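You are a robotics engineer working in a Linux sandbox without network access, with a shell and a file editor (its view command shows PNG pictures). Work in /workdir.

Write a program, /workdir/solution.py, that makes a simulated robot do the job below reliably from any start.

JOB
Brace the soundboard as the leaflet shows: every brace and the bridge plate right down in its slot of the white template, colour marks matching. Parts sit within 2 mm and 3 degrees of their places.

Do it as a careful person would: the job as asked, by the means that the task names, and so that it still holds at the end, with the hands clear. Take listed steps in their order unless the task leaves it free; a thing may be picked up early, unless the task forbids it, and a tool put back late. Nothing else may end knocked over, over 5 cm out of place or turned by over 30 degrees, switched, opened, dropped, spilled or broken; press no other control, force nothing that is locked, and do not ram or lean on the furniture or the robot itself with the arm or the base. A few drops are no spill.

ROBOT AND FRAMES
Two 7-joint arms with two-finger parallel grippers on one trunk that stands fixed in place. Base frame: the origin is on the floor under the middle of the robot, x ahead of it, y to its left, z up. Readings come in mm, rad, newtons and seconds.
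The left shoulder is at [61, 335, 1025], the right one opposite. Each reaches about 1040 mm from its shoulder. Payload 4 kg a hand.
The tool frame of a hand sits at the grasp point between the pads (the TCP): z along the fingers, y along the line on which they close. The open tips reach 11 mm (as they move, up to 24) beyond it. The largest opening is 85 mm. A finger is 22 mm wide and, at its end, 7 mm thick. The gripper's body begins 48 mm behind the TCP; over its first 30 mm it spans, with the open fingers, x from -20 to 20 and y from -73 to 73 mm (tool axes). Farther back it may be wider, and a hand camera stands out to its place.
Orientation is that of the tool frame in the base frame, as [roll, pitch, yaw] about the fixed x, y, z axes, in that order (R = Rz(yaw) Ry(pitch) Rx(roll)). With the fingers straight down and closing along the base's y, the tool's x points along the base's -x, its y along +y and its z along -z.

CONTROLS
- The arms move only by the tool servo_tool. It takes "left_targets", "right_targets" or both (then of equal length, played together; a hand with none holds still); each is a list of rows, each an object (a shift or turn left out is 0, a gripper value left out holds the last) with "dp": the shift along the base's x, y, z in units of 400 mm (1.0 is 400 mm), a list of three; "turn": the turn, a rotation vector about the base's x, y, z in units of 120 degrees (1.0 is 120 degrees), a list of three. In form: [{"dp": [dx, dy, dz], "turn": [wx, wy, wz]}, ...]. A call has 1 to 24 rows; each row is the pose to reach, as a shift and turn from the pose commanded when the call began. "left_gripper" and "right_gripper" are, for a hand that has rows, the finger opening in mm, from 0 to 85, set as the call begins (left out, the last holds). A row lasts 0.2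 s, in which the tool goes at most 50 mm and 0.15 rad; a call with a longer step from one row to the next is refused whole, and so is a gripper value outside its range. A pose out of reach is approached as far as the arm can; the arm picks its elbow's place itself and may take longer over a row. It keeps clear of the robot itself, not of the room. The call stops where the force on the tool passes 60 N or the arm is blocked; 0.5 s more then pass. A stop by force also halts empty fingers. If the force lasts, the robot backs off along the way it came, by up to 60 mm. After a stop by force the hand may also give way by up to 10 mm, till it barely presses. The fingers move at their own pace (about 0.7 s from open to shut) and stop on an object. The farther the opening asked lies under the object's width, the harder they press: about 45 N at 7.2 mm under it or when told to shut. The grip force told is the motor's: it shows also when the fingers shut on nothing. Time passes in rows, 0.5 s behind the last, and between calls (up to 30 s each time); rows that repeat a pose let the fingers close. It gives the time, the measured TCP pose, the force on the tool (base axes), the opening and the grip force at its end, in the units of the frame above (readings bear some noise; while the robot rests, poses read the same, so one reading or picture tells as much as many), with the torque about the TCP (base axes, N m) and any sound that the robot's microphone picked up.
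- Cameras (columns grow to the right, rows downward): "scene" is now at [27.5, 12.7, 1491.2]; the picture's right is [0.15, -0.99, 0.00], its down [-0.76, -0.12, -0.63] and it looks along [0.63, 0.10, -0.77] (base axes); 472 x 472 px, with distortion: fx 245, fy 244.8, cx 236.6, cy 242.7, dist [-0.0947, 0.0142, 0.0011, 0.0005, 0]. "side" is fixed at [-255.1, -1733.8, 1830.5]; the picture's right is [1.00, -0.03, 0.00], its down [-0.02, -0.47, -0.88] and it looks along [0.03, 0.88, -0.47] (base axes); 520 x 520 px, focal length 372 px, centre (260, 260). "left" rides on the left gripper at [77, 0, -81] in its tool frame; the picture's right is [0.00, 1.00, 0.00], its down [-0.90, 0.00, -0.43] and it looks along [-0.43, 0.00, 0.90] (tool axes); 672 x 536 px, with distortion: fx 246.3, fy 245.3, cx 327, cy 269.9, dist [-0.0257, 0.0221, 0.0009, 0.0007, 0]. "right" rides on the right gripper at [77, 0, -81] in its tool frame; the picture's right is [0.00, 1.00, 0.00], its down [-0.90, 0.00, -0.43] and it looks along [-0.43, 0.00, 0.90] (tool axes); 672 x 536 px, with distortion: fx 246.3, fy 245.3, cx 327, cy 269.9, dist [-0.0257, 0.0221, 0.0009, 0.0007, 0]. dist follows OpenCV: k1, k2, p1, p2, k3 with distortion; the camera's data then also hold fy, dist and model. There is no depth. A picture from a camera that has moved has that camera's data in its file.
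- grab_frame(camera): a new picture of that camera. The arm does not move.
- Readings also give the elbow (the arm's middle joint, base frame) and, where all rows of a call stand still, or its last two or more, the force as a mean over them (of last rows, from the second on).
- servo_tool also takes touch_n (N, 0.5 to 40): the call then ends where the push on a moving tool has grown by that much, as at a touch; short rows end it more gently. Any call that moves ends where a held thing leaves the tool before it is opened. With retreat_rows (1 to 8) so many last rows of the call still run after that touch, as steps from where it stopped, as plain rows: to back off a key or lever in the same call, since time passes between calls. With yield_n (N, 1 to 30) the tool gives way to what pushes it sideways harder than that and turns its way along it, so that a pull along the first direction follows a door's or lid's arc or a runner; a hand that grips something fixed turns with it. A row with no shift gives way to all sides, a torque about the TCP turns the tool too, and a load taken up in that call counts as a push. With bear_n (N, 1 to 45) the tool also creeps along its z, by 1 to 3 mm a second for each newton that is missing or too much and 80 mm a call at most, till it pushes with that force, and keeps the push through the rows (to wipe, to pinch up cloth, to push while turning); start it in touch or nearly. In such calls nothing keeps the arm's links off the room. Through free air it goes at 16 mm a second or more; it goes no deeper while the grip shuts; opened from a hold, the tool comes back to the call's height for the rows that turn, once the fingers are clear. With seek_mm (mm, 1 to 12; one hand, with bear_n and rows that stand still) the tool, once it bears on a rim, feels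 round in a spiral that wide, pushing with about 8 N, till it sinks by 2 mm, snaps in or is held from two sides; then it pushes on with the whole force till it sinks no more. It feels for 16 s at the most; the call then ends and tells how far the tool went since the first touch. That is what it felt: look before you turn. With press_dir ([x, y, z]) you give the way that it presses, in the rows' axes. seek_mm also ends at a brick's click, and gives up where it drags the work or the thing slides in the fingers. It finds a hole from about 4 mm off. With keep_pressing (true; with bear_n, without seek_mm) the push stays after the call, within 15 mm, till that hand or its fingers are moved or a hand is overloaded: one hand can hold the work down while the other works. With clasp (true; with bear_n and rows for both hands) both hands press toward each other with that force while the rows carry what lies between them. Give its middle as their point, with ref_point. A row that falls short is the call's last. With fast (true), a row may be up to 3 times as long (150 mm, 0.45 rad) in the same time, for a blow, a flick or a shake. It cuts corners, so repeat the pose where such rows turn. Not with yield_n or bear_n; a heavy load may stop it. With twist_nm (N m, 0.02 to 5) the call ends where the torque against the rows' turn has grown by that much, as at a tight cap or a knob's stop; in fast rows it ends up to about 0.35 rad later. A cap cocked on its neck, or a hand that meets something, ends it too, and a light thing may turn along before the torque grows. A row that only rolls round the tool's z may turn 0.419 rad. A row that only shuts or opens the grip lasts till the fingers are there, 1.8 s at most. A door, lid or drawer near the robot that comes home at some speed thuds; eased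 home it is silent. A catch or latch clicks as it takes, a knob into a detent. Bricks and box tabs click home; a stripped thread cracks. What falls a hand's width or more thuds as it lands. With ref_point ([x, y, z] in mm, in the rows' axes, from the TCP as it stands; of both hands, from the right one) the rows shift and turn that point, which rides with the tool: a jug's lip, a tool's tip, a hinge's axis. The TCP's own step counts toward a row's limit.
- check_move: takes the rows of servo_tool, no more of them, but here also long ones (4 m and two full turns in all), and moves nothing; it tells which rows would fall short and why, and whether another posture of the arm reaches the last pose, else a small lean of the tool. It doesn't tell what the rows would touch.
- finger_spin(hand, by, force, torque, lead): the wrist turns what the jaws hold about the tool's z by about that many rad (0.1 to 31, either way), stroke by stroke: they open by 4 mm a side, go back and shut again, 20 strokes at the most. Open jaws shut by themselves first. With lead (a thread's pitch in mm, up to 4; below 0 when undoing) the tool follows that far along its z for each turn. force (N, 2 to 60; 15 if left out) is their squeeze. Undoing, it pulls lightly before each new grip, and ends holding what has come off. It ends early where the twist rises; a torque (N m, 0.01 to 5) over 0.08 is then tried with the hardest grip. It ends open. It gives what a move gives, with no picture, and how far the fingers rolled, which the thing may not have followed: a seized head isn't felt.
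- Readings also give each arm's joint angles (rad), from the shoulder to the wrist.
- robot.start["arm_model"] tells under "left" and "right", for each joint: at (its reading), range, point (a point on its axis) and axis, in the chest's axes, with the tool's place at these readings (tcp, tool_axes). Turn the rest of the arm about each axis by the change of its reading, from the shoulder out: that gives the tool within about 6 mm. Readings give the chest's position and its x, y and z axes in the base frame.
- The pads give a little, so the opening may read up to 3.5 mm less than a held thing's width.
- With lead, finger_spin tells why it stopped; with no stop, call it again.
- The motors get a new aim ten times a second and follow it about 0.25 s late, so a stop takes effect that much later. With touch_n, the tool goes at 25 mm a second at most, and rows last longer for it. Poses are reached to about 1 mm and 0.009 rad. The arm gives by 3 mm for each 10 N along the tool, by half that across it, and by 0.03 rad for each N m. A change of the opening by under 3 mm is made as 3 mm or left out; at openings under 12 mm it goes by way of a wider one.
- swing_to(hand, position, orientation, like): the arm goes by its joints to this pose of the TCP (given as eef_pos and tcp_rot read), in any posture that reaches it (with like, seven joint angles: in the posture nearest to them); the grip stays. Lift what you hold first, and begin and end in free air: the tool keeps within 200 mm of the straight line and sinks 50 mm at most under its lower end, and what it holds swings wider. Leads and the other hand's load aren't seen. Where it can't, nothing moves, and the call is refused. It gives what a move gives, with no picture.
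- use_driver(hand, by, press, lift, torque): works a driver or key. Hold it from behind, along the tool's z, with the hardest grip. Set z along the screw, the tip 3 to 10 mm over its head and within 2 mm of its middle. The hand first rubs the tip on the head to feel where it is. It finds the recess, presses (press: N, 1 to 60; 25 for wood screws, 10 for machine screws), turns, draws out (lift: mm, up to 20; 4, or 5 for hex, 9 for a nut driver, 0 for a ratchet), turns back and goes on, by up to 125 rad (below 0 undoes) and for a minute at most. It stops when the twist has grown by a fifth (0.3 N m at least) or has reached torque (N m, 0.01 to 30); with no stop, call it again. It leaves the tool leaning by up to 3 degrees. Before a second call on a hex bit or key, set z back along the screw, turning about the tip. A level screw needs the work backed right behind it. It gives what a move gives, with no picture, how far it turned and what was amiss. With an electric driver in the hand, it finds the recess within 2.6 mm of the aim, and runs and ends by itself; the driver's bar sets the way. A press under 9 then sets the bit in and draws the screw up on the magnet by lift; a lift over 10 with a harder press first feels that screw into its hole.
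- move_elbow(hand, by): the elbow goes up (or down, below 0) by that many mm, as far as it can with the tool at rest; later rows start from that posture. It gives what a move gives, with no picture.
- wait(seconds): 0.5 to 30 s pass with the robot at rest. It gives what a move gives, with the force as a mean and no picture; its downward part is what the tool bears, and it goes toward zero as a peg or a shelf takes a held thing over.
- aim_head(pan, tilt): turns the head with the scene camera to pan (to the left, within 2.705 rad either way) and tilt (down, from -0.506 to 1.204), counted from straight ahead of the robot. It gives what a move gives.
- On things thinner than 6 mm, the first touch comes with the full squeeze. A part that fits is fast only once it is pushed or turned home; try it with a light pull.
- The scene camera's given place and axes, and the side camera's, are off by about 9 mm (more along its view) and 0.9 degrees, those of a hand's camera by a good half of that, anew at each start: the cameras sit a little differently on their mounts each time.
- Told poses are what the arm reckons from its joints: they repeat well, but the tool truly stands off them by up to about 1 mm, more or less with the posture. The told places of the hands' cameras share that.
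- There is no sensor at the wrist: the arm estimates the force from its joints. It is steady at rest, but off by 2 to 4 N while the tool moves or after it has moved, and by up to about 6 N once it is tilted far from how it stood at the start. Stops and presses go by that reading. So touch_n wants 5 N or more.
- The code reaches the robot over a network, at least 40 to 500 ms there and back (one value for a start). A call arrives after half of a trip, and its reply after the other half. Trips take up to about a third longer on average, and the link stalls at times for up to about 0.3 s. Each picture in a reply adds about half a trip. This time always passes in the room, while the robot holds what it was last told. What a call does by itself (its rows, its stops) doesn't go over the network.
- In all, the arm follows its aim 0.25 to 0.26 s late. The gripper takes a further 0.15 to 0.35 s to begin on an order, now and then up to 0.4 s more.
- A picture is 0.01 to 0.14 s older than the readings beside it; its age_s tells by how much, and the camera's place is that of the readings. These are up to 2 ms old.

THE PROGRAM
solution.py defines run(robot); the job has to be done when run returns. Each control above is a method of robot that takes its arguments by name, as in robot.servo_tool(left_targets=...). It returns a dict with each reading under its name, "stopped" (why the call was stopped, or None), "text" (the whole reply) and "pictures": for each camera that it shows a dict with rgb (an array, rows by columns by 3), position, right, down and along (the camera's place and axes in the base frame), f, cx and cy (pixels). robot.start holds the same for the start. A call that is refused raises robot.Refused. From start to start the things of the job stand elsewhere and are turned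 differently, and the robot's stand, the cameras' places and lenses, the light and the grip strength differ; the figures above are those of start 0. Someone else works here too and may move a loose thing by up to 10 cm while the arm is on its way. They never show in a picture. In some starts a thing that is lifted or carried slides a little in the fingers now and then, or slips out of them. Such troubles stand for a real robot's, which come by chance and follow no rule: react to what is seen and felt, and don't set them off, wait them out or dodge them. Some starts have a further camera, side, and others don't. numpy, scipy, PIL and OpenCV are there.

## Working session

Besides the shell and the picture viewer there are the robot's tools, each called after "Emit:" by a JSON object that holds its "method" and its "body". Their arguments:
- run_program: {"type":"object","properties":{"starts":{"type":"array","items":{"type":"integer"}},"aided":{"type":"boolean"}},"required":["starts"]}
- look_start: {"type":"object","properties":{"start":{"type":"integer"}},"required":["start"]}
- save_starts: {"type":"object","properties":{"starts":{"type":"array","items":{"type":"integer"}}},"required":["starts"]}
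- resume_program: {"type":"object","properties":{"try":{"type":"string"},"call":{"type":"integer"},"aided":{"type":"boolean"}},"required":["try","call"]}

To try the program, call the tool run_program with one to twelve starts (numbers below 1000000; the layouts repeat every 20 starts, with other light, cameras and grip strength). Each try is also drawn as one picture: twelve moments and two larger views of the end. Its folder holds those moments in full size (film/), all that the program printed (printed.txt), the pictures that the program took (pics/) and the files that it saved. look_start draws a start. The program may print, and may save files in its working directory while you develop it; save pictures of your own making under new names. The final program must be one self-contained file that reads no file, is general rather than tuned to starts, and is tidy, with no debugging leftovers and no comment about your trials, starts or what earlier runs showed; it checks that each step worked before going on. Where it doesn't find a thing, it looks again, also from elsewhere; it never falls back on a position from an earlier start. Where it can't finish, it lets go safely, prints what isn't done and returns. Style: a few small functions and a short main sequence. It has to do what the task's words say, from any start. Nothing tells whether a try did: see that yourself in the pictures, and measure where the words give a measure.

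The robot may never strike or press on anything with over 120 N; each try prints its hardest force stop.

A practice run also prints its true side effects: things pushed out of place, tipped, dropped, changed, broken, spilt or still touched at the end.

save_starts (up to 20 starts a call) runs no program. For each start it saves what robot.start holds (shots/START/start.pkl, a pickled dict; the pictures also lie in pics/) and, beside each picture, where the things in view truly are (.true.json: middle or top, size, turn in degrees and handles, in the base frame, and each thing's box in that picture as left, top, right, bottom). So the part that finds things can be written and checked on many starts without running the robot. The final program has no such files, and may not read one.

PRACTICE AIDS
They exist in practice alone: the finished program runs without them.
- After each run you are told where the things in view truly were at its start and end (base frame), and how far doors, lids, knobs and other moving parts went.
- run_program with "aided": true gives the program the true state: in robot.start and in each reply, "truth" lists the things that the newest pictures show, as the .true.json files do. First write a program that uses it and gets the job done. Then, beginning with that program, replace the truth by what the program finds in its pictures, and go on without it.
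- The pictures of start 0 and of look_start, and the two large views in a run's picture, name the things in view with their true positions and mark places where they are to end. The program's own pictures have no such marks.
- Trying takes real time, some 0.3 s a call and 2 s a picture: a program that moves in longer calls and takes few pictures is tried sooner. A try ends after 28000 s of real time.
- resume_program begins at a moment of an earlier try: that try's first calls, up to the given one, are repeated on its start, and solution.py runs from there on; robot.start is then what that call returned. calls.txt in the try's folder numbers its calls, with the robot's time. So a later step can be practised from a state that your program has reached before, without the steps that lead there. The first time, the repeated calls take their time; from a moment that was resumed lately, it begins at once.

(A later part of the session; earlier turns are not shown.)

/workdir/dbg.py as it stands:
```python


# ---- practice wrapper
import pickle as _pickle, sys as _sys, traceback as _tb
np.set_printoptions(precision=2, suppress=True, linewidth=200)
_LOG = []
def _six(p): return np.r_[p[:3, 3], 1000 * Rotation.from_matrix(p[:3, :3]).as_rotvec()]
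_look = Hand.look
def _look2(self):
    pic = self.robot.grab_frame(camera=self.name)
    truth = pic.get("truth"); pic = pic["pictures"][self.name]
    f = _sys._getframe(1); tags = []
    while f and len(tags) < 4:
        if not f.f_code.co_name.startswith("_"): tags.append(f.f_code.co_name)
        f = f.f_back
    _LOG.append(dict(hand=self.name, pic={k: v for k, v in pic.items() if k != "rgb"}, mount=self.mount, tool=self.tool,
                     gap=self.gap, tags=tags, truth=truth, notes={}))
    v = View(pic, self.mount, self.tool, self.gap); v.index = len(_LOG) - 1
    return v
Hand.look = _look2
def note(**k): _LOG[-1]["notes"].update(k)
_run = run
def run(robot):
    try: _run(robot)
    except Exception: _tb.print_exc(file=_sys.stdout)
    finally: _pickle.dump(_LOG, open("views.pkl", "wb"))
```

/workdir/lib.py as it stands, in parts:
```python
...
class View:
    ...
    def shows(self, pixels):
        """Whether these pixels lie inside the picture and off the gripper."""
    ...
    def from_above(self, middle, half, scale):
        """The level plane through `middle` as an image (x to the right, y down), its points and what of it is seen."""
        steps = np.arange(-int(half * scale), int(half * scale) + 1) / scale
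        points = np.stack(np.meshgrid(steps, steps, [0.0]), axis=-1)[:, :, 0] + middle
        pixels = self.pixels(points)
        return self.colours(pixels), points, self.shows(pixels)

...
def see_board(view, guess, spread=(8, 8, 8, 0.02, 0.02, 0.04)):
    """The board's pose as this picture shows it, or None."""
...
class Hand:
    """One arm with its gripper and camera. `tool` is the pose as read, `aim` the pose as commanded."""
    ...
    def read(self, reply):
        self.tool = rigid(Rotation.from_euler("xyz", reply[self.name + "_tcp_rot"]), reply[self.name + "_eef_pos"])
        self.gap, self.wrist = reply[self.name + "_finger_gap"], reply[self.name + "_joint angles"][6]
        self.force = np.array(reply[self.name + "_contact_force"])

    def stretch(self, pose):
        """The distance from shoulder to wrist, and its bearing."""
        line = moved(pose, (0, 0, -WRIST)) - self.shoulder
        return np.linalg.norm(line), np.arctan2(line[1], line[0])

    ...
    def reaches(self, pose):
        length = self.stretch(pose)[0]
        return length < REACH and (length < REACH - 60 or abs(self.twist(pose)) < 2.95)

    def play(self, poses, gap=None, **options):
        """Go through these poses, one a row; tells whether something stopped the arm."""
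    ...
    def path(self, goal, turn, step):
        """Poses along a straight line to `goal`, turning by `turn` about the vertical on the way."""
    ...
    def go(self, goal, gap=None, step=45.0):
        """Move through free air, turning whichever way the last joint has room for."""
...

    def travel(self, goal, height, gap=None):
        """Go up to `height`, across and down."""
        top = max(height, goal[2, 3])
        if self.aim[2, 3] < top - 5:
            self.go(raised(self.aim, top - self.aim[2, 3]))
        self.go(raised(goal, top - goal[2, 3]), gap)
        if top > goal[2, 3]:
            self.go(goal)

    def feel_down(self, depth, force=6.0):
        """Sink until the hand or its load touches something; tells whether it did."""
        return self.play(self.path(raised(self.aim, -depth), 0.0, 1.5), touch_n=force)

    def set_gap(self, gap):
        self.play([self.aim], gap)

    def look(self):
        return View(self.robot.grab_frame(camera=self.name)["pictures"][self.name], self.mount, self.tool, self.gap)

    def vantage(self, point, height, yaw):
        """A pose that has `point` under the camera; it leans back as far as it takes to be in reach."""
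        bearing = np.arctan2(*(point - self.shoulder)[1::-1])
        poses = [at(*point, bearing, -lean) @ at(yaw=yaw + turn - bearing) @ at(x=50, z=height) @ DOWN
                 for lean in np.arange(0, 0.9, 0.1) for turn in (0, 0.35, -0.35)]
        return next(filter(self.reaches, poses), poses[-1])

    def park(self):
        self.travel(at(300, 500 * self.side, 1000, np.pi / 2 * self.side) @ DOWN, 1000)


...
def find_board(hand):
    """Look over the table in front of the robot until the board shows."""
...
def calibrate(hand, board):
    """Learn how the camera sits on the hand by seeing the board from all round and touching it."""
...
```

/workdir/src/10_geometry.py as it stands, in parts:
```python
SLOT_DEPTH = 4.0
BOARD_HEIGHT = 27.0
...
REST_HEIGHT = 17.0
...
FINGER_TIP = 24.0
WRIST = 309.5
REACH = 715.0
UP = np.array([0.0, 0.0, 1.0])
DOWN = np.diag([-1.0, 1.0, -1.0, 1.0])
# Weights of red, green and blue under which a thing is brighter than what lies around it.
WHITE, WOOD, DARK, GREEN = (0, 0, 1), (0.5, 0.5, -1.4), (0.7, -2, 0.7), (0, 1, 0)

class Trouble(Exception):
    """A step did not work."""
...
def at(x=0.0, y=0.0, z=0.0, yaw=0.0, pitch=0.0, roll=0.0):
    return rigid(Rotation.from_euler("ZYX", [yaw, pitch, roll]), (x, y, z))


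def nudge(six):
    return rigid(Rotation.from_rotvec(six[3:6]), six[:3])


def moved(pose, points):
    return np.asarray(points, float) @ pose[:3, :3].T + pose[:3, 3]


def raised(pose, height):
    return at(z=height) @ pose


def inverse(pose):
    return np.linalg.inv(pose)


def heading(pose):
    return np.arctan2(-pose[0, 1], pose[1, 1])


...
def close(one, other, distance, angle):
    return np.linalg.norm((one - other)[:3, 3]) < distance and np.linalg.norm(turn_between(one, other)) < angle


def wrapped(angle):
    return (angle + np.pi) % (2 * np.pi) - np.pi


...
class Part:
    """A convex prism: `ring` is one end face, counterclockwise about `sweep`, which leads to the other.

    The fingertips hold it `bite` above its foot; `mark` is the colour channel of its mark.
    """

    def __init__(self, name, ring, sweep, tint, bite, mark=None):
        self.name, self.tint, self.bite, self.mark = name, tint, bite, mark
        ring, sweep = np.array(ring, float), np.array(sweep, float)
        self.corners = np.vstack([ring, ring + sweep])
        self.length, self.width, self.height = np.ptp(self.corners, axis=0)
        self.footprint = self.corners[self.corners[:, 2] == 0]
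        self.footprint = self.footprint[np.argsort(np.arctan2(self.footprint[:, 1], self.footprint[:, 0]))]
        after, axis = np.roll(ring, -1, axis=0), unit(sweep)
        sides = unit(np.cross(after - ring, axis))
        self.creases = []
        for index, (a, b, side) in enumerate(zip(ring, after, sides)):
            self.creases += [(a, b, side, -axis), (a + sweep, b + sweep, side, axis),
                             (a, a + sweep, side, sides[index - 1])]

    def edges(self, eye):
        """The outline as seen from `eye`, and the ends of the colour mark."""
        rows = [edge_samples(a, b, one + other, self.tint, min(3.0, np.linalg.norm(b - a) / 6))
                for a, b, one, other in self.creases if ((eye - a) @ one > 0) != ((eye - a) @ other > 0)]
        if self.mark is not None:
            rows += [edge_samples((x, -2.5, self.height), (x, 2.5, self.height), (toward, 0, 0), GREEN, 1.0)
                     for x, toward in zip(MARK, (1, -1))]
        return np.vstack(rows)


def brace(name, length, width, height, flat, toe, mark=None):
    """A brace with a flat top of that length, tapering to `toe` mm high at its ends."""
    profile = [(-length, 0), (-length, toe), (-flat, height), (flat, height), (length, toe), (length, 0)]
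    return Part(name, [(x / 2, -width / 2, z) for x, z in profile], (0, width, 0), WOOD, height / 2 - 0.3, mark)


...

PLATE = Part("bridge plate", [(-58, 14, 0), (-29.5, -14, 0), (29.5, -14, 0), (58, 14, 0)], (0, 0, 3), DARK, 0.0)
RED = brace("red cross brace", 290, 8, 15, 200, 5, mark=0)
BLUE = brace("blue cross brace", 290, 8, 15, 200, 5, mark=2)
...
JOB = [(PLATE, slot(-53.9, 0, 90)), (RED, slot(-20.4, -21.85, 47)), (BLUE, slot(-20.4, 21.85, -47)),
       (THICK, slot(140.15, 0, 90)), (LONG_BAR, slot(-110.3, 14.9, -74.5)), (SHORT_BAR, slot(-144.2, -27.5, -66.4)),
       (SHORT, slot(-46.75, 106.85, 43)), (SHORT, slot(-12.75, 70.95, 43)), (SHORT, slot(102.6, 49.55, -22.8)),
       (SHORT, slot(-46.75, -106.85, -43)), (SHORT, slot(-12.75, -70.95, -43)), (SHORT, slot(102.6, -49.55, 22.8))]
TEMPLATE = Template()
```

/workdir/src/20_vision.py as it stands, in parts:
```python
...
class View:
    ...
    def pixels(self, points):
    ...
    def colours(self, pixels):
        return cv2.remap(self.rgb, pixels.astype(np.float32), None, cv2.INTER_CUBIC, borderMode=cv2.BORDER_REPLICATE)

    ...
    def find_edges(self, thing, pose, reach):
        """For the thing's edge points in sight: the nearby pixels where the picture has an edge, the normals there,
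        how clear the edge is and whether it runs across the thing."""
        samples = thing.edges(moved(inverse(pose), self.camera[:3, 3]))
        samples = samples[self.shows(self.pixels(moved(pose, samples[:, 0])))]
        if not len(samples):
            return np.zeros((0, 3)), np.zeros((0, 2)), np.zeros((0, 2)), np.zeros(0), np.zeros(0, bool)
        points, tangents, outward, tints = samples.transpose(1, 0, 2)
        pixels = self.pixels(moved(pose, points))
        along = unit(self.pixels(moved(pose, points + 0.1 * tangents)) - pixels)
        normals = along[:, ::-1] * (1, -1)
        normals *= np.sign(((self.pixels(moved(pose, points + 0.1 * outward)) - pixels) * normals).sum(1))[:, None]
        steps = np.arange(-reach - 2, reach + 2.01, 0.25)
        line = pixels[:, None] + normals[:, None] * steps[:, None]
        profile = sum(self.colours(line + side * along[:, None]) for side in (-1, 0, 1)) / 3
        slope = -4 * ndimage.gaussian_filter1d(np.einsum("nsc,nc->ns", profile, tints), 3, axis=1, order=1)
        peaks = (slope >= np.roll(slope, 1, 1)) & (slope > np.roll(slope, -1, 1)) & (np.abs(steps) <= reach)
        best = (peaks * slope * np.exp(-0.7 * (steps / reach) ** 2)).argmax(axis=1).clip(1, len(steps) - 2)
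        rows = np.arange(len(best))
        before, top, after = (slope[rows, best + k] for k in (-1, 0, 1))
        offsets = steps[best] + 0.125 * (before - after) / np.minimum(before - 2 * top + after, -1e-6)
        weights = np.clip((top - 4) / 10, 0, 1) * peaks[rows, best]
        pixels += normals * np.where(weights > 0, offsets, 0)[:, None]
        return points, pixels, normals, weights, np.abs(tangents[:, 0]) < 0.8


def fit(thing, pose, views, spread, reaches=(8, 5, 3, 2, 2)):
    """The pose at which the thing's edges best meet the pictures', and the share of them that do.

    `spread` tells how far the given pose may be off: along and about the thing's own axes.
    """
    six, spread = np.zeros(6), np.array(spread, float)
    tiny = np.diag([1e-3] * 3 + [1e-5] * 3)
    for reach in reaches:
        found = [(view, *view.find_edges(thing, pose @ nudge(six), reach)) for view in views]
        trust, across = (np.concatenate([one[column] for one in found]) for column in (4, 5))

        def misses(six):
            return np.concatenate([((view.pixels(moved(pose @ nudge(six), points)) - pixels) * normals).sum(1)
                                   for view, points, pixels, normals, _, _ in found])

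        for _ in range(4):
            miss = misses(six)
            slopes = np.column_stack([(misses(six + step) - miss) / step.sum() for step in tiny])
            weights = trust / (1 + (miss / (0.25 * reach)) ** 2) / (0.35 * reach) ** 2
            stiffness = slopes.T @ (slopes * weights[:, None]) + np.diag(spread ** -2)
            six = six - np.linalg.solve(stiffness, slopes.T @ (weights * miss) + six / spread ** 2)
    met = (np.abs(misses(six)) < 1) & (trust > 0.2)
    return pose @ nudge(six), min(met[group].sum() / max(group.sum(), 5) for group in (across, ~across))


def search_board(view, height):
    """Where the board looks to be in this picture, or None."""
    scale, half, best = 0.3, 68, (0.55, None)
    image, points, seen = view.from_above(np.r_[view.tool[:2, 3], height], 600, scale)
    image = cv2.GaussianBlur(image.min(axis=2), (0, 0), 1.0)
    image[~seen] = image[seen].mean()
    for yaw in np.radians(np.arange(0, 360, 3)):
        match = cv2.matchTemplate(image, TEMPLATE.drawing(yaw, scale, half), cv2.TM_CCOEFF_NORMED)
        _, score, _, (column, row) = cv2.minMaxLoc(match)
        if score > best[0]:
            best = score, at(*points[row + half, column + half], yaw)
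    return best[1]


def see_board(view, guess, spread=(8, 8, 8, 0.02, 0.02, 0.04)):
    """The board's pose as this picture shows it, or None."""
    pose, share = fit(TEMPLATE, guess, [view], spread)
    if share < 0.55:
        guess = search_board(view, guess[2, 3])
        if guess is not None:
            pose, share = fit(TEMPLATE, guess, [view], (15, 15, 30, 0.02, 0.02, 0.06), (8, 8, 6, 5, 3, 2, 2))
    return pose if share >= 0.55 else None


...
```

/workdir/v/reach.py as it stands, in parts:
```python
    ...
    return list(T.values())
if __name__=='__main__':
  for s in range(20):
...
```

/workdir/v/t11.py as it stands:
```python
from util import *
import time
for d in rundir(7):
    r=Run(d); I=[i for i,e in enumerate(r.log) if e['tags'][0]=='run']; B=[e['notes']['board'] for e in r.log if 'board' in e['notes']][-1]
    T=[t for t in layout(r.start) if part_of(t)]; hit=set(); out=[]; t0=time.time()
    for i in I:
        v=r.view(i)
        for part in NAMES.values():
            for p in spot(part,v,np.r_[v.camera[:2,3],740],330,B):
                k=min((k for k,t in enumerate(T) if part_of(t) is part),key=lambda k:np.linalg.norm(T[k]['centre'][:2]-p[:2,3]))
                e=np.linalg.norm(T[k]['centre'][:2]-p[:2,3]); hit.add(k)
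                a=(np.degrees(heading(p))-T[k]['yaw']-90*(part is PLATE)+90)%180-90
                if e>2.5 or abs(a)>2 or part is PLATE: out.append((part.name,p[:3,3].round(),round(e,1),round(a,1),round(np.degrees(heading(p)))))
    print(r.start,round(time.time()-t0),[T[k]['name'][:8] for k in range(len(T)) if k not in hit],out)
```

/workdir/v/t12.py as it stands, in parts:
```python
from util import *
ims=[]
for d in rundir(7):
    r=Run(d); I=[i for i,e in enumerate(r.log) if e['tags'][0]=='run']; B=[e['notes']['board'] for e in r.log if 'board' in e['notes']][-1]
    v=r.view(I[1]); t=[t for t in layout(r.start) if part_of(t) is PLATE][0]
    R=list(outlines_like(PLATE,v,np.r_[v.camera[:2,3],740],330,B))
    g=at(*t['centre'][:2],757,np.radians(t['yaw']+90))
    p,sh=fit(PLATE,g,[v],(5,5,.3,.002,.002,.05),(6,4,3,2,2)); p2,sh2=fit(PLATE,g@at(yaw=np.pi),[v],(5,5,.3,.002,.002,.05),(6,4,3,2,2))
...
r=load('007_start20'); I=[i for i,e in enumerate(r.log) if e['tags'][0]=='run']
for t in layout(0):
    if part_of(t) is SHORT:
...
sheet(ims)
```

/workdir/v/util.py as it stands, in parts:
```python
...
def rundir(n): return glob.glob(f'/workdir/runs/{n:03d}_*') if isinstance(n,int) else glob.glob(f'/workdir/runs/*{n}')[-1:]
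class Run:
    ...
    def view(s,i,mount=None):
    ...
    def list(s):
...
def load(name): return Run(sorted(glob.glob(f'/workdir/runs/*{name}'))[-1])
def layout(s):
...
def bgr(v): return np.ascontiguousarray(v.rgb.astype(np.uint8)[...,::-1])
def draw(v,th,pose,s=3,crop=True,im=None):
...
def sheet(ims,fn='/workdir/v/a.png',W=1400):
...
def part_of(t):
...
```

View /workdir/v/a.png

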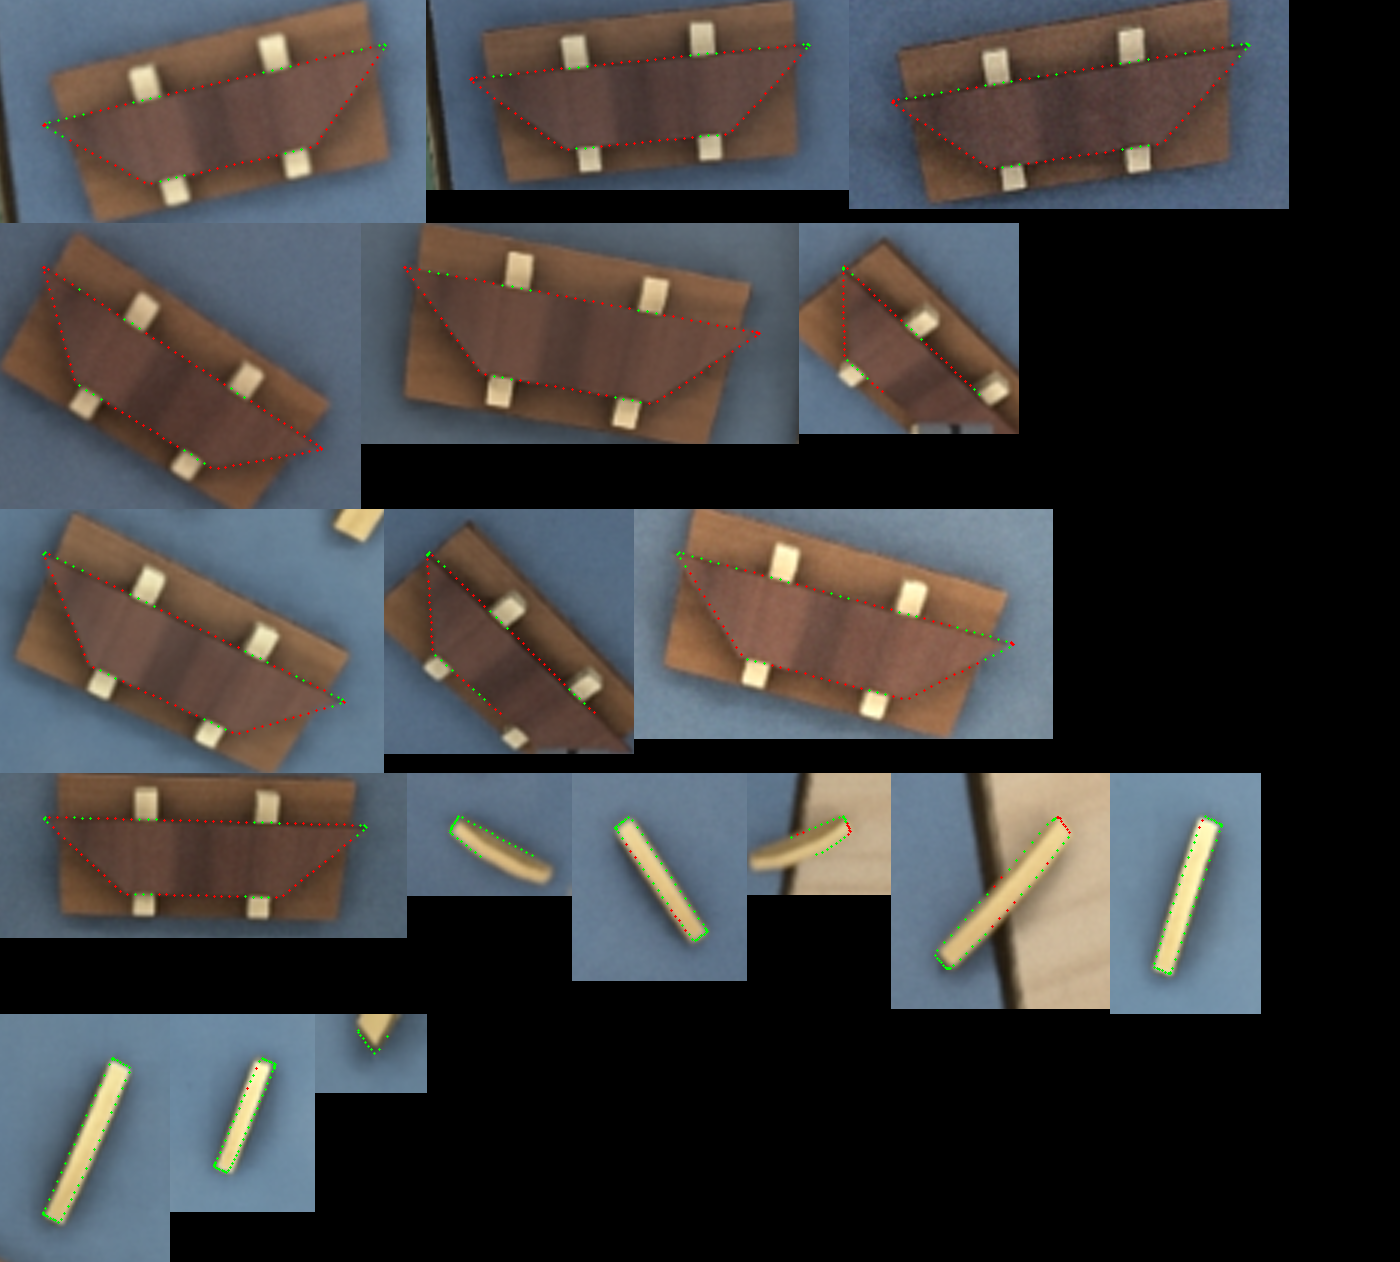

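```bash
cd /workdir && cat > v/t13.py <<'E'
from util import *
def prof(v,pose,x,z,ys):
    return np.mean([v.colours(v.pixels(moved(pose,np.c_[0*ys+xx,ys,0*ys+z]))[None])[0] for xx in x],0)
r=load('007_start20'); v=r.view(6); g=at(459,-300,740,np.radians(-19)); ys=np.arange(-8,8.1,1)
print(prof(v,g,[-3,0,3],11,ys).T.round().astype(int))
for s in (20,26,38):
    r=load(f'007_start{s}'); I=[i for i,e in enumerate(r.log) if e['tags'][0]=='run']; v=r.view(I[1]); t=[t for t in layout(r.start) if part_of(t) is PLATE][0]
    g=at(*t['centre'][:2],757,np.radians(t['yaw']+90)); ys=np.arange(-10,10.1,1.5)
    print(prof(v,g@at(44,0,0,-np.pi/4*3),[-6,-3,0,3,6],3,ys).T.round().astype(int))
for d in rundir(7):
    r=Run(d); o=[]
    for i in (6,-1):
        v=r.view(i); p=v.rgb[100:200,40:140]; n=p-cv2.GaussianBlur(p,(0,0),2); o.append(np.median(abs(n),(0,1))*1.48); o.append(np.corrcoef(n[...,0].ravel(),n[...,1].ravel())[0,1].round(2))
    print(r.start,*o)
E
python v/t13.py
```

```text
[[ 89  86  83 101 184 245 248 249 253 251 205 109  82  83  85  88  92]
 [109 103  95 103 172 226 227 230 236 237 196 109  91  97 101 105 111]
 [126 119 104  93 135 166 158 160 169 176 153  92  95 109 115 120 125]]
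[[112 112 114 115 115 113 109 108 108 109 109 107 103  98]
 [ 83  84  85  86  86  85  83  86  89  93  97 100 100 101]
 [ 71  71  72  73  73  70  65  68  74  81  89  94  99 104]]
[[ 94  95  96  95  94  95  96  93  83  86  89  95  98 100]
 [ 71  71  70  71  70  71  72  71  62  66  68  75  78  82]
 [ 65  66  65  65  64  65  66  62  53  54  55  62  68  75]]
[[95 96 97 96 97 97 90 84 85 87 88 90 89 88]
 [65 66 66 67 67 67 62 58 60 63 65 69 72 75]
 [54 55 56 55 56 55 49 43 44 48 52 58 63 69]]
37 [2.03 2.09 2.08] 0.92 [3.89 4.49 4.83] 0.99
25 [1.66 1.73 1.71] 0.9 [5.39 5.88 6.87] 0.98
26 [2.8  2.85 2.86] 0.87 [3.11 3.03 2.98] 0.95
38 [1.76 1.78 1.73] 0.92 [2.74 2.73 2.68] 0.97
35 [1.62 1.65 1.59] 0.95 [4.23 4.68 4.76] 0.99
30 [1.91 1.94 1.92] 0.93 [4.39 4.61 5.01] 0.97
20 [1.84 1.96 1.9 ] 0.96 [4.64 5.23 6.08] 0.98
32 [1.61 1.69 1.68] 0.91 [5.14 5.82 6.35] 0.99
24 [2.49 2.56 2.48] 0.92 [2.18 2.25 2.34] 0.99
21 [2.03 2.09 2.03] 0.93 [4.71 5.23 5.69] 0.98
```

```bash
cd /workdir && python - <<'E'
s=open('src/20_vision.py').read()
a=s.index('def fit('); b=s.index('def search_board')
s=s[:a]+'''def fit(thing, pose, views, spread, reaches=(6, 4, 3, 2, 2)):
    """The pose at which the thing's edges best meet the pictures', and the share of them that do.

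    `spread` tells how far the given pose may be off: along and about the thing's own axes. The seventh unknown
    is the number of pixels by which blur makes the thing look larger all round.
    """
    seven, spread = np.zeros(7), np.r_[spread, 0.5]
    tiny = np.diag([1e-3] * 3 + [1e-5] * 3 + [1e-3])
    for reach in reaches:
        found = [(view, *view.find_edges(thing, pose @ nudge(seven), reach + max(seven[6], 0))) for view in views]
        trust, across = (np.concatenate([one[column] for one in found]) for column in (4, 5))

        def misses(seven):
            return np.concatenate([((view.pixels(moved(pose @ nudge(seven), points)) - pixels) * normals).sum(1)
                                   for view, points, pixels, normals, _, _ in found]) + seven[6]

        for _ in range(4):
            miss = misses(seven)
            slopes = np.column_stack([(misses(seven + step) - miss) / step.sum() for step in tiny])
            weights = trust / (1 + (miss / (0.25 * reach)) ** 2) / (0.35 * reach) ** 2
            stiffness = slopes.T @ (slopes * weights[:, None]) + np.diag(spread ** -2)
            seven = seven - np.linalg.solve(stiffness, slopes.T @ (weights * miss) + seven / spread ** 2)
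    met = (np.abs(misses(seven)) < 1) & (trust > 0.15)
    return pose @ nudge(seven), min(met[group].sum() / max(group.sum(), 5) for group in (across, ~across))


'''+s[b:]
s=s.replace("np.clip((top - 4) / 10, 0, 1)","np.clip((top - 2) / 10, 0, 1)").replace("fit(TEMPLATE, guess, [view], spread)","fit(TEMPLATE, guess, [view], spread, (8, 5, 3, 2, 2))")
s=s.replace("steps = np.arange(-reach - 2, reach + 2.01, 0.25)","steps = np.arange(-int(4 * reach) - 8, int(4 * reach) + 9) / 4")
open('src/20_vision.py','w').write(s)
E
sed -i 's/(0.7, -2, 0.7)/(3, -6.5, 3)/' src/10_geometry.py; cat src/*.py > lib.py; python v/t12.py | cut -c1-200; python v/t11.py | sed 's/np.float64//g; s/array//g'
```

```text
37 [(array([ 651.1 , -390.83]), np.float64(103.0))] [648.0, -390.0, 759.0] [-1.85 -1.64 -0.05 -0.03 -0.04  0.42] 0.72 0.3
25 [(array([ 598.15, -293.15]), np.float64(96.0))] [598.0, -293.0, 759.0] [-0.76  0.67 -0.02  0.02  0.01  5.01] 0.68 0.3
26 [(array([ 714.33, -306.77]), np.float64(120.0))] [714.0, -309.0, 759.0] [ 1.48 -0.07 -0.05 -0.03  0.02 -3.32] 0.7 0.48
38 [(array([ 709.76, -374.41]), np.float64(77.0))] [709.0, -376.0, 759.0] [ 1.35  0.81  0.02  0.03 -0.04  9.95] 0.78 0.4
35 [(array([ 614.89, -362.45]), np.float64(81.0))] [614.0, -365.0, 759.0] [ 1.53 -0.14  0.03  0.01 -0.05 -4.05] 0.72 0.38
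30 [] [840.0, -249.0, 759.0] [-2.13  0.41  0.   -0.02 -0.05  4.53] 0.8 0.3
20 [(array([ 735.71, -265.5 ]), np.float64(85.0))] [735.0, -265.0, 759.0] [-1.35  0.48 -0.06 -0.03  0.1  -1.71] 0.82 0.35
32 [] [822.0, -279.0, 759.0] [ 0.77 -0.79 -0.    0.01  0.03 -2.56] 0.75 0.33
24 [(array([ 720.26, -304.08]), np.float64(96.0))] [719.0, -306.0, 759.0] [ 2.45 -0.22 -0.02 -0.03  0.02 16.94] 0.5 0.55
21 [(array([ 626.  , -266.21]), np.float64(89.0))] [626.0, -267.0, 759.0] [ 0.14  1.09 -0.07 -0.04  0.07  8.33] 0.93 0.48
14 1.0 [-0.44 -0.08  0.    0.01  0.02  8.13]
14 0.75 [  0.58  -0.7   -0.02   0.23   0.03 -19.95]
13 0.75 [-0.02 -0.95  0.    0.   -0.01 -4.64]
14 0.79 [ 0.28 -0.32 -0.01  0.12  0.05 -1.69]
6 0.75 [-0.15 -1.16 -0.03  0.19  0.01 -1.04]
7 1.0 [-0.43  1.13 -0.03  0.19 -0.01 -7.62]
6 0.75 [ 0.83 -0.77 -0.01 -0.19  0.08 -2.54]
7 0.4 [ 0.3  -1.35  0.    0.   -0.   -2.38]
37 2 ['red-mark', 'blue-mar', 'long ton'] [('short brace', ([ 386., -416.,  740.]), (2.6), (-0.4), 119), ('short brace', ([ 504., -349.,  740.]), (3.2), (-0.7), 16), ('bridge plate', ([ 650., -391.,  757.]), (2.5), (0.0), 103), ('short brace', ([773., 111., 740.]), (216.2), (0.9), 155)]
25 2 ['red-mark', 'blue-mar', 'long ton', 'short to'] [('bridge plate', ([ 601., -291.,  740.]), (3.4), (0.2), 95), ('short brace', ([716., 216., 740.]), (256.0), (-5.7), 153)]
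26 2 ['red-mark', 'blue-mar'] [('long tone bar', ([ 532., -280.,  740.]), (682.1), (-1.4), 2), ('bridge plate', ([ 713., -308.,  757.]), (1.5), (-0.2), 120), ('short brace', ([945.,  83., 740.]), (318.7), (-74.8), 146)]
38 2 ['red-mark', 'blue-mar', 'thick up', 'long ton'] [('bridge plate', ([ 709., -374.,  757.]), (1.6), (0.6), 77)]
35 2 ['red-mark', 'blue-mar', 'thick up'] [('bridge plate', ([ 614., -363.,  757.]), (1.6), (-0.2), 81)]
30 2 ['red-mark', 'blue-mar', 'rosewood'] []
20 2 ['red-mark', 'blue-mar', 'thick up', 'short br'] [('bridge plate', ([ 734., -266.,  757.]), (1.4), (-0.1), 85)]
32 2 ['red-mark', 'blue-mar', 'thick up', 'long ton', 'rosewood'] []
24 2 ['red-mark', 'blue-mar', 'thick up'] [('bridge plate', ([ 723., -303.,  740.]), (5.4), (0.5), 95), ('short brace', ([796., 307., 740.]), (3.0), (-0.2), 12), ('short brace', ([811., 394., 740.]), (2.7), (-0.1), 56)]
21 2 ['red-mark', 'blue-mar', 'thick up', 'long ton'] [('bridge plate', ([ 625., -267.,  757.]), (1.1), (0.5), 88)]
```

```bash
cd /workdir && cat > src/30_detect.py <<'E'


# ---------------------------------------------------------------- finding loose parts

def disc(diameter):
    return cv2.getStructuringElement(cv2.MORPH_ELLIPSE, (int(diameter) | 1,) * 2)


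def likely_pixels(image, part, scale):
    """Where a top view has the look of this part: dark red-brown, or a narrow strip of wood or blue paint."""
    red, green, blue = cv2.GaussianBlur(image, (0, 0), 0.8 * scale).transpose(2, 0, 1)
    if part is PLATE:
        brown = (red > 1.15 * green) & (red > 1.2 * blue) & (green < 135)
        return cv2.morphologyEx(cv2.morphologyEx(np.uint8(brown), cv2.MORPH_CLOSE, disc(5 * scale)),
                                cv2.MORPH_OPEN, disc(9 * scale))
    yellow = (red + green) / 2 - blue
    ridge = cv2.morphologyEx(yellow, cv2.MORPH_TOPHAT, disc(28 * scale))
    strip = (ridge > 13) & (yellow > 0.2 * blue) & (red > 0.4 * cv2.dilate(red, disc(14 * scale)))
    paint = (-yellow > 0.41 * blue) & (blue > 90)
    return cv2.morphologyEx(np.uint8(strip | paint), cv2.MORPH_OPEN, disc(2.5 * scale))


def rough_poses(part, view, board):
    """Where things of about this part's size and colour lie on the table."""
    scale, eye, table = 0.8, view.camera[:3, 3], board[2, 3] - BOARD_HEIGHT
    image, points, seen = view.from_above(np.r_[eye[:2], table + 9], 380, scale)
    mask = likely_pixels(image, part, scale) * seen
    for level in (0, -BOARD_HEIGHT):
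        rim = moved(board, np.c_[TEMPLATE.rim * 1.06, np.full(len(TEMPLATE.rim), level)])
        rim = eye + (rim - eye) * (table + 9 - eye[2]) / (rim[:, 2:] - eye[2])
        cv2.fillPoly(mask, [np.int32((rim - points[0, 0])[:, :2] * scale)], 0)
    labels, _ = ndimage.label(cv2.morphologyEx(mask, cv2.MORPH_CLOSE, disc(7 * scale)))
    cut_off = labels[~ndimage.binary_erosion(seen, iterations=3)]
    for label in np.setdiff1d(np.flatnonzero(np.bincount(labels.ravel()) > 100), np.r_[0, cut_off]):
        spots = points[labels == label][:, :2]
        axes = np.linalg.svd(spots - spots.mean(axis=0), full_matrices=False)[2]
        low, high = np.percentile(spots @ axes.T, [0.2, 99.8], axis=0)
        length, width = high - low
        slack = 25 if part is PLATE else 0
        if -6 - slack < length - part.length < 10 + slack and -3 < width - part.width < 18 + slack:
            on_rest = part is PLATE and width > 42
            yield at(*(low + high) / 2 @ axes, table + REST_HEIGHT * on_rest, np.arctan2(axes[0, 1], axes[0, 0]))


def right_way_round(part, pose, view):
    """Whether the colour mark, or the plate's long side, is where this pose has it."""
    def colour(*spots):
        return view.colours(view.pixels(moved(pose, [(x, y, part.height) for x, y in spots]))[None])[0].mean(axis=0)

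    if part is PLATE:
        return (colour((-43, 8), (-39, 6), (39, 6), (43, 8)) - colour((-43, -8), (-47, -6), (47, -6), (43, -8))) @ DARK > 0
    mark = colour((-88, 0), (-82, 0), (-76, 0))
    return part.mark is None or mark[part.mark] > 1.45 * mark[1]


def spot(part, views, board):
    """The poses of the parts of this kind that these views agree on."""
    poses = []
    for view in views:
        for rough in rough_poses(part, view, board):
            guess = next((one for one in (rough, rough @ at(yaw=np.pi)) if right_way_round(part, one, view)), None)
            if guess is not None and not any(close(guess, pose, 15, 4) for pose in poses):
                pose, share = fit(part, guess, views, (5, 5, 1, 0.002, 0.002, 0.05))
                if share > part.clear:
                    poses.append(pose)
    return poses
E
python - <<'E'
s=open('/workdir/src/10_geometry.py').read()
s=s.replace("def __init__(self, name, ring, sweep, tint, bite, mark=None):","def __init__(self, name, ring, sweep, tint, clear, bite, mark=None):")
s=s.replace("self.name, self.tint, self.bite, self.mark = name, tint, bite, mark","self.name, self.tint, self.clear, self.bite, self.mark = name, tint, clear, bite, mark")
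s=s.replace("WOOD, height / 2 - 0.3, mark)","WOOD, 0.55, height / 2 - 0.3, mark)").replace("DARK, 0.0)","DARK, 0.35, 0.5)")
s=s.replace("The fingertips hold it `bite` above its foot; `mark` is the colour channel of its mark.","It counts as seen where the share `clear` of its edges shows. The fingertips hold it `bite` above its foot.\n    `mark` is the colour channel of its mark.")
s=s.replace("WRIST = 309.5\n","CAMERA = (77.0, 0.0, -81.0)\nWRIST = 309.5\n")
open('/workdir/src/10_geometry.py','w').write(s)

s=open('/workdir/src/40_hand.py').read()
a=s.index("    def travel("); b=s.index("    def feel_down")
s=s[:a]+'''    def travel(self, goal, height, gap=None, front=np.inf):
        """Go up to `height`, across and down; what lies beyond x = `front` is left and entered straight."""
        top = max(height, goal[2, 3], self.aim[2, 3])
        start, end = (raised(pose, max(height - pose[2, 3], 0)) for pose in (self.aim, goal))
        inner = [at(min(front - pose[0, 3], 0)) @ pose for pose in (start, end)]
        for pose in [start] + inner + [end, goal]:
            if not close(pose, self.aim, 0.1, 0.001):
                self.go(pose, gap if pose is not start else None)

'''+s[b:]
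s=s.replace("        top = max(height, goal[2, 3], self.aim[2, 3])\n","")
s=s.replace('''    def look(self):
''','''    def look(self):
        self.read(self.robot.wait(seconds=0.5))
''')
open('/workdir/src/40_hand.py','w').write(s)
s=open('/workdir/dbg.py').read()
s=s.replace("def _look2(self):\n","def _look2(self):\n    self.read(self.robot.wait(seconds=0.5))\n")
open('/workdir/dbg.py','w').write(s)
E
cat > src/60_job.py <<'E'


# ---------------------------------------------------------------- handling a part

def grip_on(part, turn, pitch):
    """The hand's pose in the part's frame; the camera is on the part's -x side unless turned."""
    tips = at(-np.clip(40 * pitch, -8, 8), 0, part.bite + 11 * abs(np.sin(pitch)), pitch=pitch)
    return at(yaw=turn) @ tips @ at(z=FINGER_TIP) @ DOWN


def plan_grip(hand, part, pose, slot, board):
    """The most upright grip with which the arm reaches both part and slot, and the way round the part goes in."""
    plans = []
    for turn in (0, np.pi) if part.mark is None else (0,):
        for seat in (slot, slot @ at(yaw=np.pi)) if part.mark is None and part is not PLATE else (slot,):
            for pitch in np.radians(np.arange(-30, 46, 5)):
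                grip = grip_on(part, turn, pitch)
                if hand.reaches(pose @ grip) and hand.reaches(board @ seat @ grip):
                    ahead = moved(pose @ grip, CAMERA)[0] - board[0, 3]
                    outside = np.linalg.norm(moved(seat @ grip, CAMERA)[:2])
                    plans.append((400 * abs(pitch) + 3 * max(ahead - 130, 0) + 0.3 * outside, grip, seat))
    if not plans:
        raise Trouble(f"the {part.name} is out of reach")
    return min(plans, key=lambda plan: plan[0])[1:]


def offset(part, pose, goal):
    """How far the part's foot is, at the most, from standing right over the goal."""
    return np.abs(moved(inverse(goal) @ pose, part.footprint) - part.footprint)[:, :2].max()


class Job:
    def __init__(self, robot):
        self.hands = Hand(robot, "right"), Hand(robot, "left")
        self.board, self.sightings, self.placed = None, [], []

    def use(self, hand):
        for other in self.hands:
            if other is not hand:
                other.park()

    def travel(self, hand, goal, height, gap=None, radius=100):
        """Move over the work, keeping what the hand sweeps through clear of the leaflet behind the board."""
        hand.travel(goal, self.board[2, 3] + height, gap, self.board[0, 3] + 175 - max(radius, 100))

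    def get_ready(self):
        for hand in self.hands:
            self.use(hand)
            self.board = calibrate(hand, find_board(hand) if self.board is None else self.board)
            self.survey(hand, (30, 372 * hand.side))

    def survey(self, hand, shift):
        """Note the loose parts that the hand sees around this place beside the board's middle."""
        views = []
        for ahead in (-50, 50):
            point = self.board[:3, 3] + (shift[0] + ahead, shift[1], -BOARD_HEIGHT)
            hand.travel(hand.vantage(point, 270, np.pi / 2 * hand.side), 900, gap=0)
            views.append(hand.look())
        self.sightings = [one for one in self.sightings if one[0] is not hand]
        for part in dict(JOB):
            self.sightings += [(hand, part, pose) for pose in spot(part, views, self.board)]

    def pick(self, hand, part, pose, grip):
        """Take the part; returns its pose in the camera's frame."""
        opening = part.width + 12
        self.travel(hand, hand.vantage(pose[:3, 3], 130, heading(pose @ grip)), 90, opening)
        views = [hand.look()]
        pose, share = fit(part, pose, views, (5, 5, 0.3, 0.002, 0.002, 0.05), (8, 6, 4, 3, 2, 2))
        note(part=part.name, pose=pose, share=share)
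        if share < part.clear:
            raise Trouble(f"the {part.name} is no longer where it was seen")
        hand.go(raised(pose @ grip, part.height + 8))
        views.append(hand.look())
        pose, share2 = fit(part, pose, views, (2, 2, 0.7, 0.002, 0.002, 0.02))
        note(part=part.name, pose=pose, share=share2)
        if share2 < part.clear:
            raise Trouble(f"the {part.name} is no longer where it was seen")
        hand.go(pose @ grip, step=6)
        hand.set_gap(part.width - 4)
        view = hand.look()
        gripped, share3 = fit(part, pose, [view], (0.3, 2, 0.1, 0.01, 0.002, 0.02))
        note(part=part.name, pose=gripped, share=share3)
        print(part.name, hand.name, "pick %.2f %.2f %.2f z %.1f gap %.1f" % (share, share2, share3, pose[2, 3], hand.gap), _six(inverse(pose) @ gripped)[[0, 1, 5]], _six(inverse(gripped @ grip) @ hand.tool))
        if hand.gap < part.width - 3.5:
            raise Trouble(f"the {part.name} is not between the fingers")
        return inverse(view.camera) @ gripped

    def sight(self, hand, part, held):
        """See the board and the held part together; returns the part in the camera's frame and the hand in the part's."""
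        view = hand.look()
        board = see_board(view, self.board)
        pose, share = fit(part, view.camera @ held, [view], (1, 1, 0.05, 0.01, 0.001, 0.02))
        note(part=part.name, pose=pose, share=share, board=board)
        if board is None or share < part.clear:
            raise Trouble(f"the {part.name} or the board is not to be seen")
        self.board = board
        print("  held %.2f" % share, _six(inverse(view.camera @ held) @ pose)[[0, 1, 5]], end="")
        return inverse(view.camera) @ pose, inverse(pose) @ hand.tool

    def place(self, hand, part, held, grip, seat):
        top = SLOT_DEPTH + 30
        self.travel(hand, raised(self.board @ seat @ grip, SLOT_DEPTH + 15), (seat @ grip)[2, 3] + top, radius=part.length / 2)
        for hover in (6.5 if part is BLUE else 3, 0):
            held, grip = self.sight(hand, part, held)
            goal = self.board @ seat
            print(" at", _six(inverse(goal) @ hand.tool @ inverse(grip)))
            if hover:
                hand.go(raised(goal @ grip, SLOT_DEPTH + hover), step=6)
        if part is PLATE:
            for attempt in range(12):
                hand.go(raised(goal @ grip, SLOT_DEPTH + 0.5) if attempt == 0 else hand.aim, step=2)
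                hand.rest()
                now = hand.tool @ inverse(grip)
                print("   plate", _six(inverse(goal) @ now))
                if offset(part, now, goal) < 0.35:
                    break
                error = inverse(goal) @ now
                hand.aim, aim = hand.aim, goal @ at(-0.6 * error[0, 3], -0.6 * error[1, 3], 0, -0.6 * heading(error)) @ inverse(goal) @ hand.aim
                hand.play([goal @ at(1, 1, 2, 0.02) @ inverse(goal) @ aim] * 2 + [aim])
        else:
            hand.play(hand.path(raised(goal @ grip, -1), wrapped(heading(goal @ grip) - heading(hand.aim)), 1.5), touch_n=15)
            for attempt in range(4):
                hand.rest()
                now = inverse(goal) @ hand.tool @ inverse(grip)
                print("   down", _six(now), hand.force)
                if now[2, 3] < 1.5:
                    break
                size = 0.8 + 0.4 * attempt
                hand.play([goal @ at(size * np.sin(0.9 * row), size * np.sin(1.4 * row), now[2, 3] - 5,
                                     1.3 * size / (part.length / 2) * np.sin(0.6 * row)) @ grip for row in range(19)]
                          + [raised(goal @ grip, now[2, 3] - 5)])
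        hand.set_gap(part.width + 7)
        hand.go(raised(hand.aim, 25), step=10)
        view = hand.look()
        self.board = see_board(view, self.board)
        pose, share = fit(part, self.board @ seat, [view], (2, 2, 0.1, 0.01, 0.001, 0.02))
        note(part=part.name, pose=pose, share=share, board=self.board)
        print("  released %.2f" % share, _six(inverse(self.board @ seat) @ pose))

    def fit_part(self, part):
        sighting = next(one for one in sorted(self.sightings, key=lambda one: -one[0].side) if one[1] is part)
        self.sightings = [one for one in self.sightings if one is not sighting]
        hand, _, pose = sighting
        other = self.hands[hand is self.hands[0]]
        free = [index for index, (kind, _) in enumerate(JOB) if kind is part and index not in self.placed]
        upright = {index: self.board @ JOB[index][1] @ grip_on(part, 0, 0) for index in free}
        index = max(free, key=lambda index: (hand.stretch(upright[index])[0] < REACH, other.stretch(upright[index])[0]))
        grip, seat = plan_grip(hand, part, pose, JOB[index][1], self.board)
        self.use(hand)
        held = self.pick(hand, part, pose, grip)
        self.place(hand, part, held, grip, seat)
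        self.placed.append(index)


def run(robot):
    job = Job(robot)
    job.get_ready()
    print([(h.name[0], p.name[:7]) for h, p, _ in job.sightings])
    for part, _ in JOB:
        job.fit_part(part)
    for hand in job.hands:
        hand.park()
E
python - <<'E'
s=open('/workdir/src/40_hand.py').read()
s=s.replace('''    def look(self):
        self.read(self.robot.wait(seconds=0.5))
''','''    def rest(self):
        self.read(self.robot.wait(seconds=0.5))

    def look(self):
        self.rest()
''')
s=s.replace('''        self.travel(at(300, 500 * self.side, 1000, np.pi / 2 * self.side) @ DOWN, 1000)''','''        self.travel(at(300, 500 * self.side, 1000, np.pi / 2 * self.side) @ DOWN, 900)''')
open('/workdir/src/40_hand.py','w').write(s)
E
cat > mk.sh <<'E'
#!/bin/sh
cd /workdir; cat src/*.py > lib.py; cat src/*.py $1 dbg.py > solution.py; python -c "import solution"
E
chmod +x mk.sh; ./mk.sh
```

```text
(no output)
```

Emit:
{"method": "run_program", "body": {"starts": [27]}}

```text
start 27: the program ran to its end; ended at 136 s after 76 calls; force stops 0; side effects: none; picture: runs/009_start27/film.png
truly, at the start (base frame, mm): red-marked cross brace middle [569.0, 243.0, 747.0], turned 4.0 degrees; blue-marked cross brace middle [612.0, -254.0, 747.0], turned 3.0 degrees; thick upper brace middle [462.0, -313.0, 748.0], turned 2.0 degrees; long tone bar middle [511.0, 390.0, 747.0], turned 168.0 degrees; short tone bar middle [515.0, 330.0, 747.0], turned 161.0 degrees; short brace middle [623.0, 289.0, 745.0], turned 24.0 degrees; short brace middle [738.0, 350.0, 745.0], turned 15.0 degrees; short brace middle [674.0, 342.0, 745.0], turned -78.0 degrees; short brace middle [507.0, -356.0, 745.0], turned -12.0 degrees;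 short brace middle [398.0, -358.0, 745.0], turned -51.0 degrees; short brace middle [671.0, -377.0, 745.0], turned 1.0 degrees; rosewood bridge plate middle [770.0, -368.0, 759.0], turned -7.0 degrees; spruce soundboard middle [552.0, -9.0, 754.0], turned -90.0 degrees; wing nut middle [557.0, 622.0, 759.0], turned -48.0 degrees; wing nut middle [602.0, 622.0, 759.0], turned -48.0 degrees; brass locating pin middle [650.0, 652.0, 766.0], turned -90.0 degrees
truly, at the end (base frame, mm): red-marked cross brace middle [569.0, 243.0, 747.0], turned 4.0 degrees; blue-marked cross brace middle [612.0, -254.0, 747.0], turned 3.0 degrees; thick upper brace middle [462.0, -313.0, 748.0], turned 2.0 degrees; long tone bar middle [511.0, 390.0, 747.0], turned 168.0 degrees; short tone bar middle [515.0, 330.0, 747.0], turned 161.0 degrees; short brace middle [623.0, 289.0, 745.0], turned 24.0 degrees; short brace middle [738.0, 350.0, 745.0], turned 15.0 degrees; short brace middle [674.0, 342.0, 745.0], turned -78.0 degrees; short brace middle [507.0, -356.0, 745.0], turned -12.0 degrees; short brace middle [398.0, -358.0, 745.0], turned -51.0 degrees; short brace middle [671.0, -377.0, 745.0], turned 1.0 degrees; rosewood bridge plate middle [768.0, -368.0, 759.0], turned -7.0 degrees; spruce soundboard middle [552.0, -9.0, 754.0], turned -90.0 degrees; leaflet middle [849.0, 106.0, 873.0], turned -85.0 degrees; wing nut middle [557.0, 622.0, 759.0], turned -48.0 degrees; wing nut middle [557.0, 680.0, 759.0], turned -70.0 degrees
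[('r', 'bridge '), ('r', 'thick u'), ('r', 'short b'), ('r', 'short b'), ('r', 'short b'), ('l', 'red cro'), ('l', 'long to'), ('l', 'short t'), ('l', 'short b'), ('l', 'short b'), ('l', 'short b')]
bridge plate right pick 0.81 0.72 0.74 z 757.7 gap 24.5 [-0.19  1.83 -8.48] [-1.24 -3.17 -3.06  6.43  2.97  0.14]
Traceback (most recent call last):
  File "solution.py", line 733, in run
    try: _run(robot)
         ~~~~^^^^^^^
  File "solution.py", line 706, in run
    job.fit_part(part)
    ~~~~~~~~~~~~^^^^^^
  File "solution.py", line 697, in fit_part
    self.place(hand, part, held, grip, seat)
    ~~~~~~~~~~^^^^^^^^^^^^^^^^^^^^^^^^^^^^^^
  File "solution.py", line 650, in place
    held, grip = self.sight(hand, part, held)
                 ~~~~~~~~~~^^^^^^^^^^^^^^^^^^
  File "solution.py", line 641, in sight
    raise Trouble(f"the {part.name} or the board is not to be seen")
<run_path>.Trouble: the bridge plate or the board is not to be seen
```

```bash
cd /workdir && cat > v/show.py <<'E'
from util import *
PARTS={p.name:p for p,_ in JOB}
def overlay(r,i,s=1,crop=False):
    e=r.log[i]; n=e['notes']; v=r.view(i); im=cv2.resize(bgr(v),None,fx=s,fy=s,interpolation=cv2.INTER_CUBIC)
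    if n.get('board') is not None and not crop: im=draw(v,TEMPLATE,n['board'],s,False,im)
    if 'pose' in n: im=draw(v,PARTS[n['part']],n['pose'],s,crop,im)
    im=np.ascontiguousarray(im); cv2.putText(im,str(i%len(r.log)),(3,14),0,.5,(255,255,255),1); return im
if __name__=='__main__':
    r=load(sys.argv[1]); a=sys.argv[2:]
    if not a: r.list()
    else:
        crop=a[0]=='c'; sheet([overlay(r,int(i),2 if crop else 1,crop) for i in a[crop:]])
E
python v/show.py 009_start27 -4 -3 -2 -1 6 7; tail -14 runs/009_start27/calls.txt
```

```text
63 115.0 s servo_tool
64 116.3 s wait
65 116.6 s grab_frame
66 117.9 s servo_tool
67 119.5 s servo_tool
68 120.8 s wait
69 121.1 s grab_frame
70 122.3 s servo_tool
71 124.2 s servo_tool
72 129.0 s servo_tool
73 132.8 s servo_tool
74 133.8 s servo_tool
75 135.1 s wait
76 135.4 s grab_frame
```

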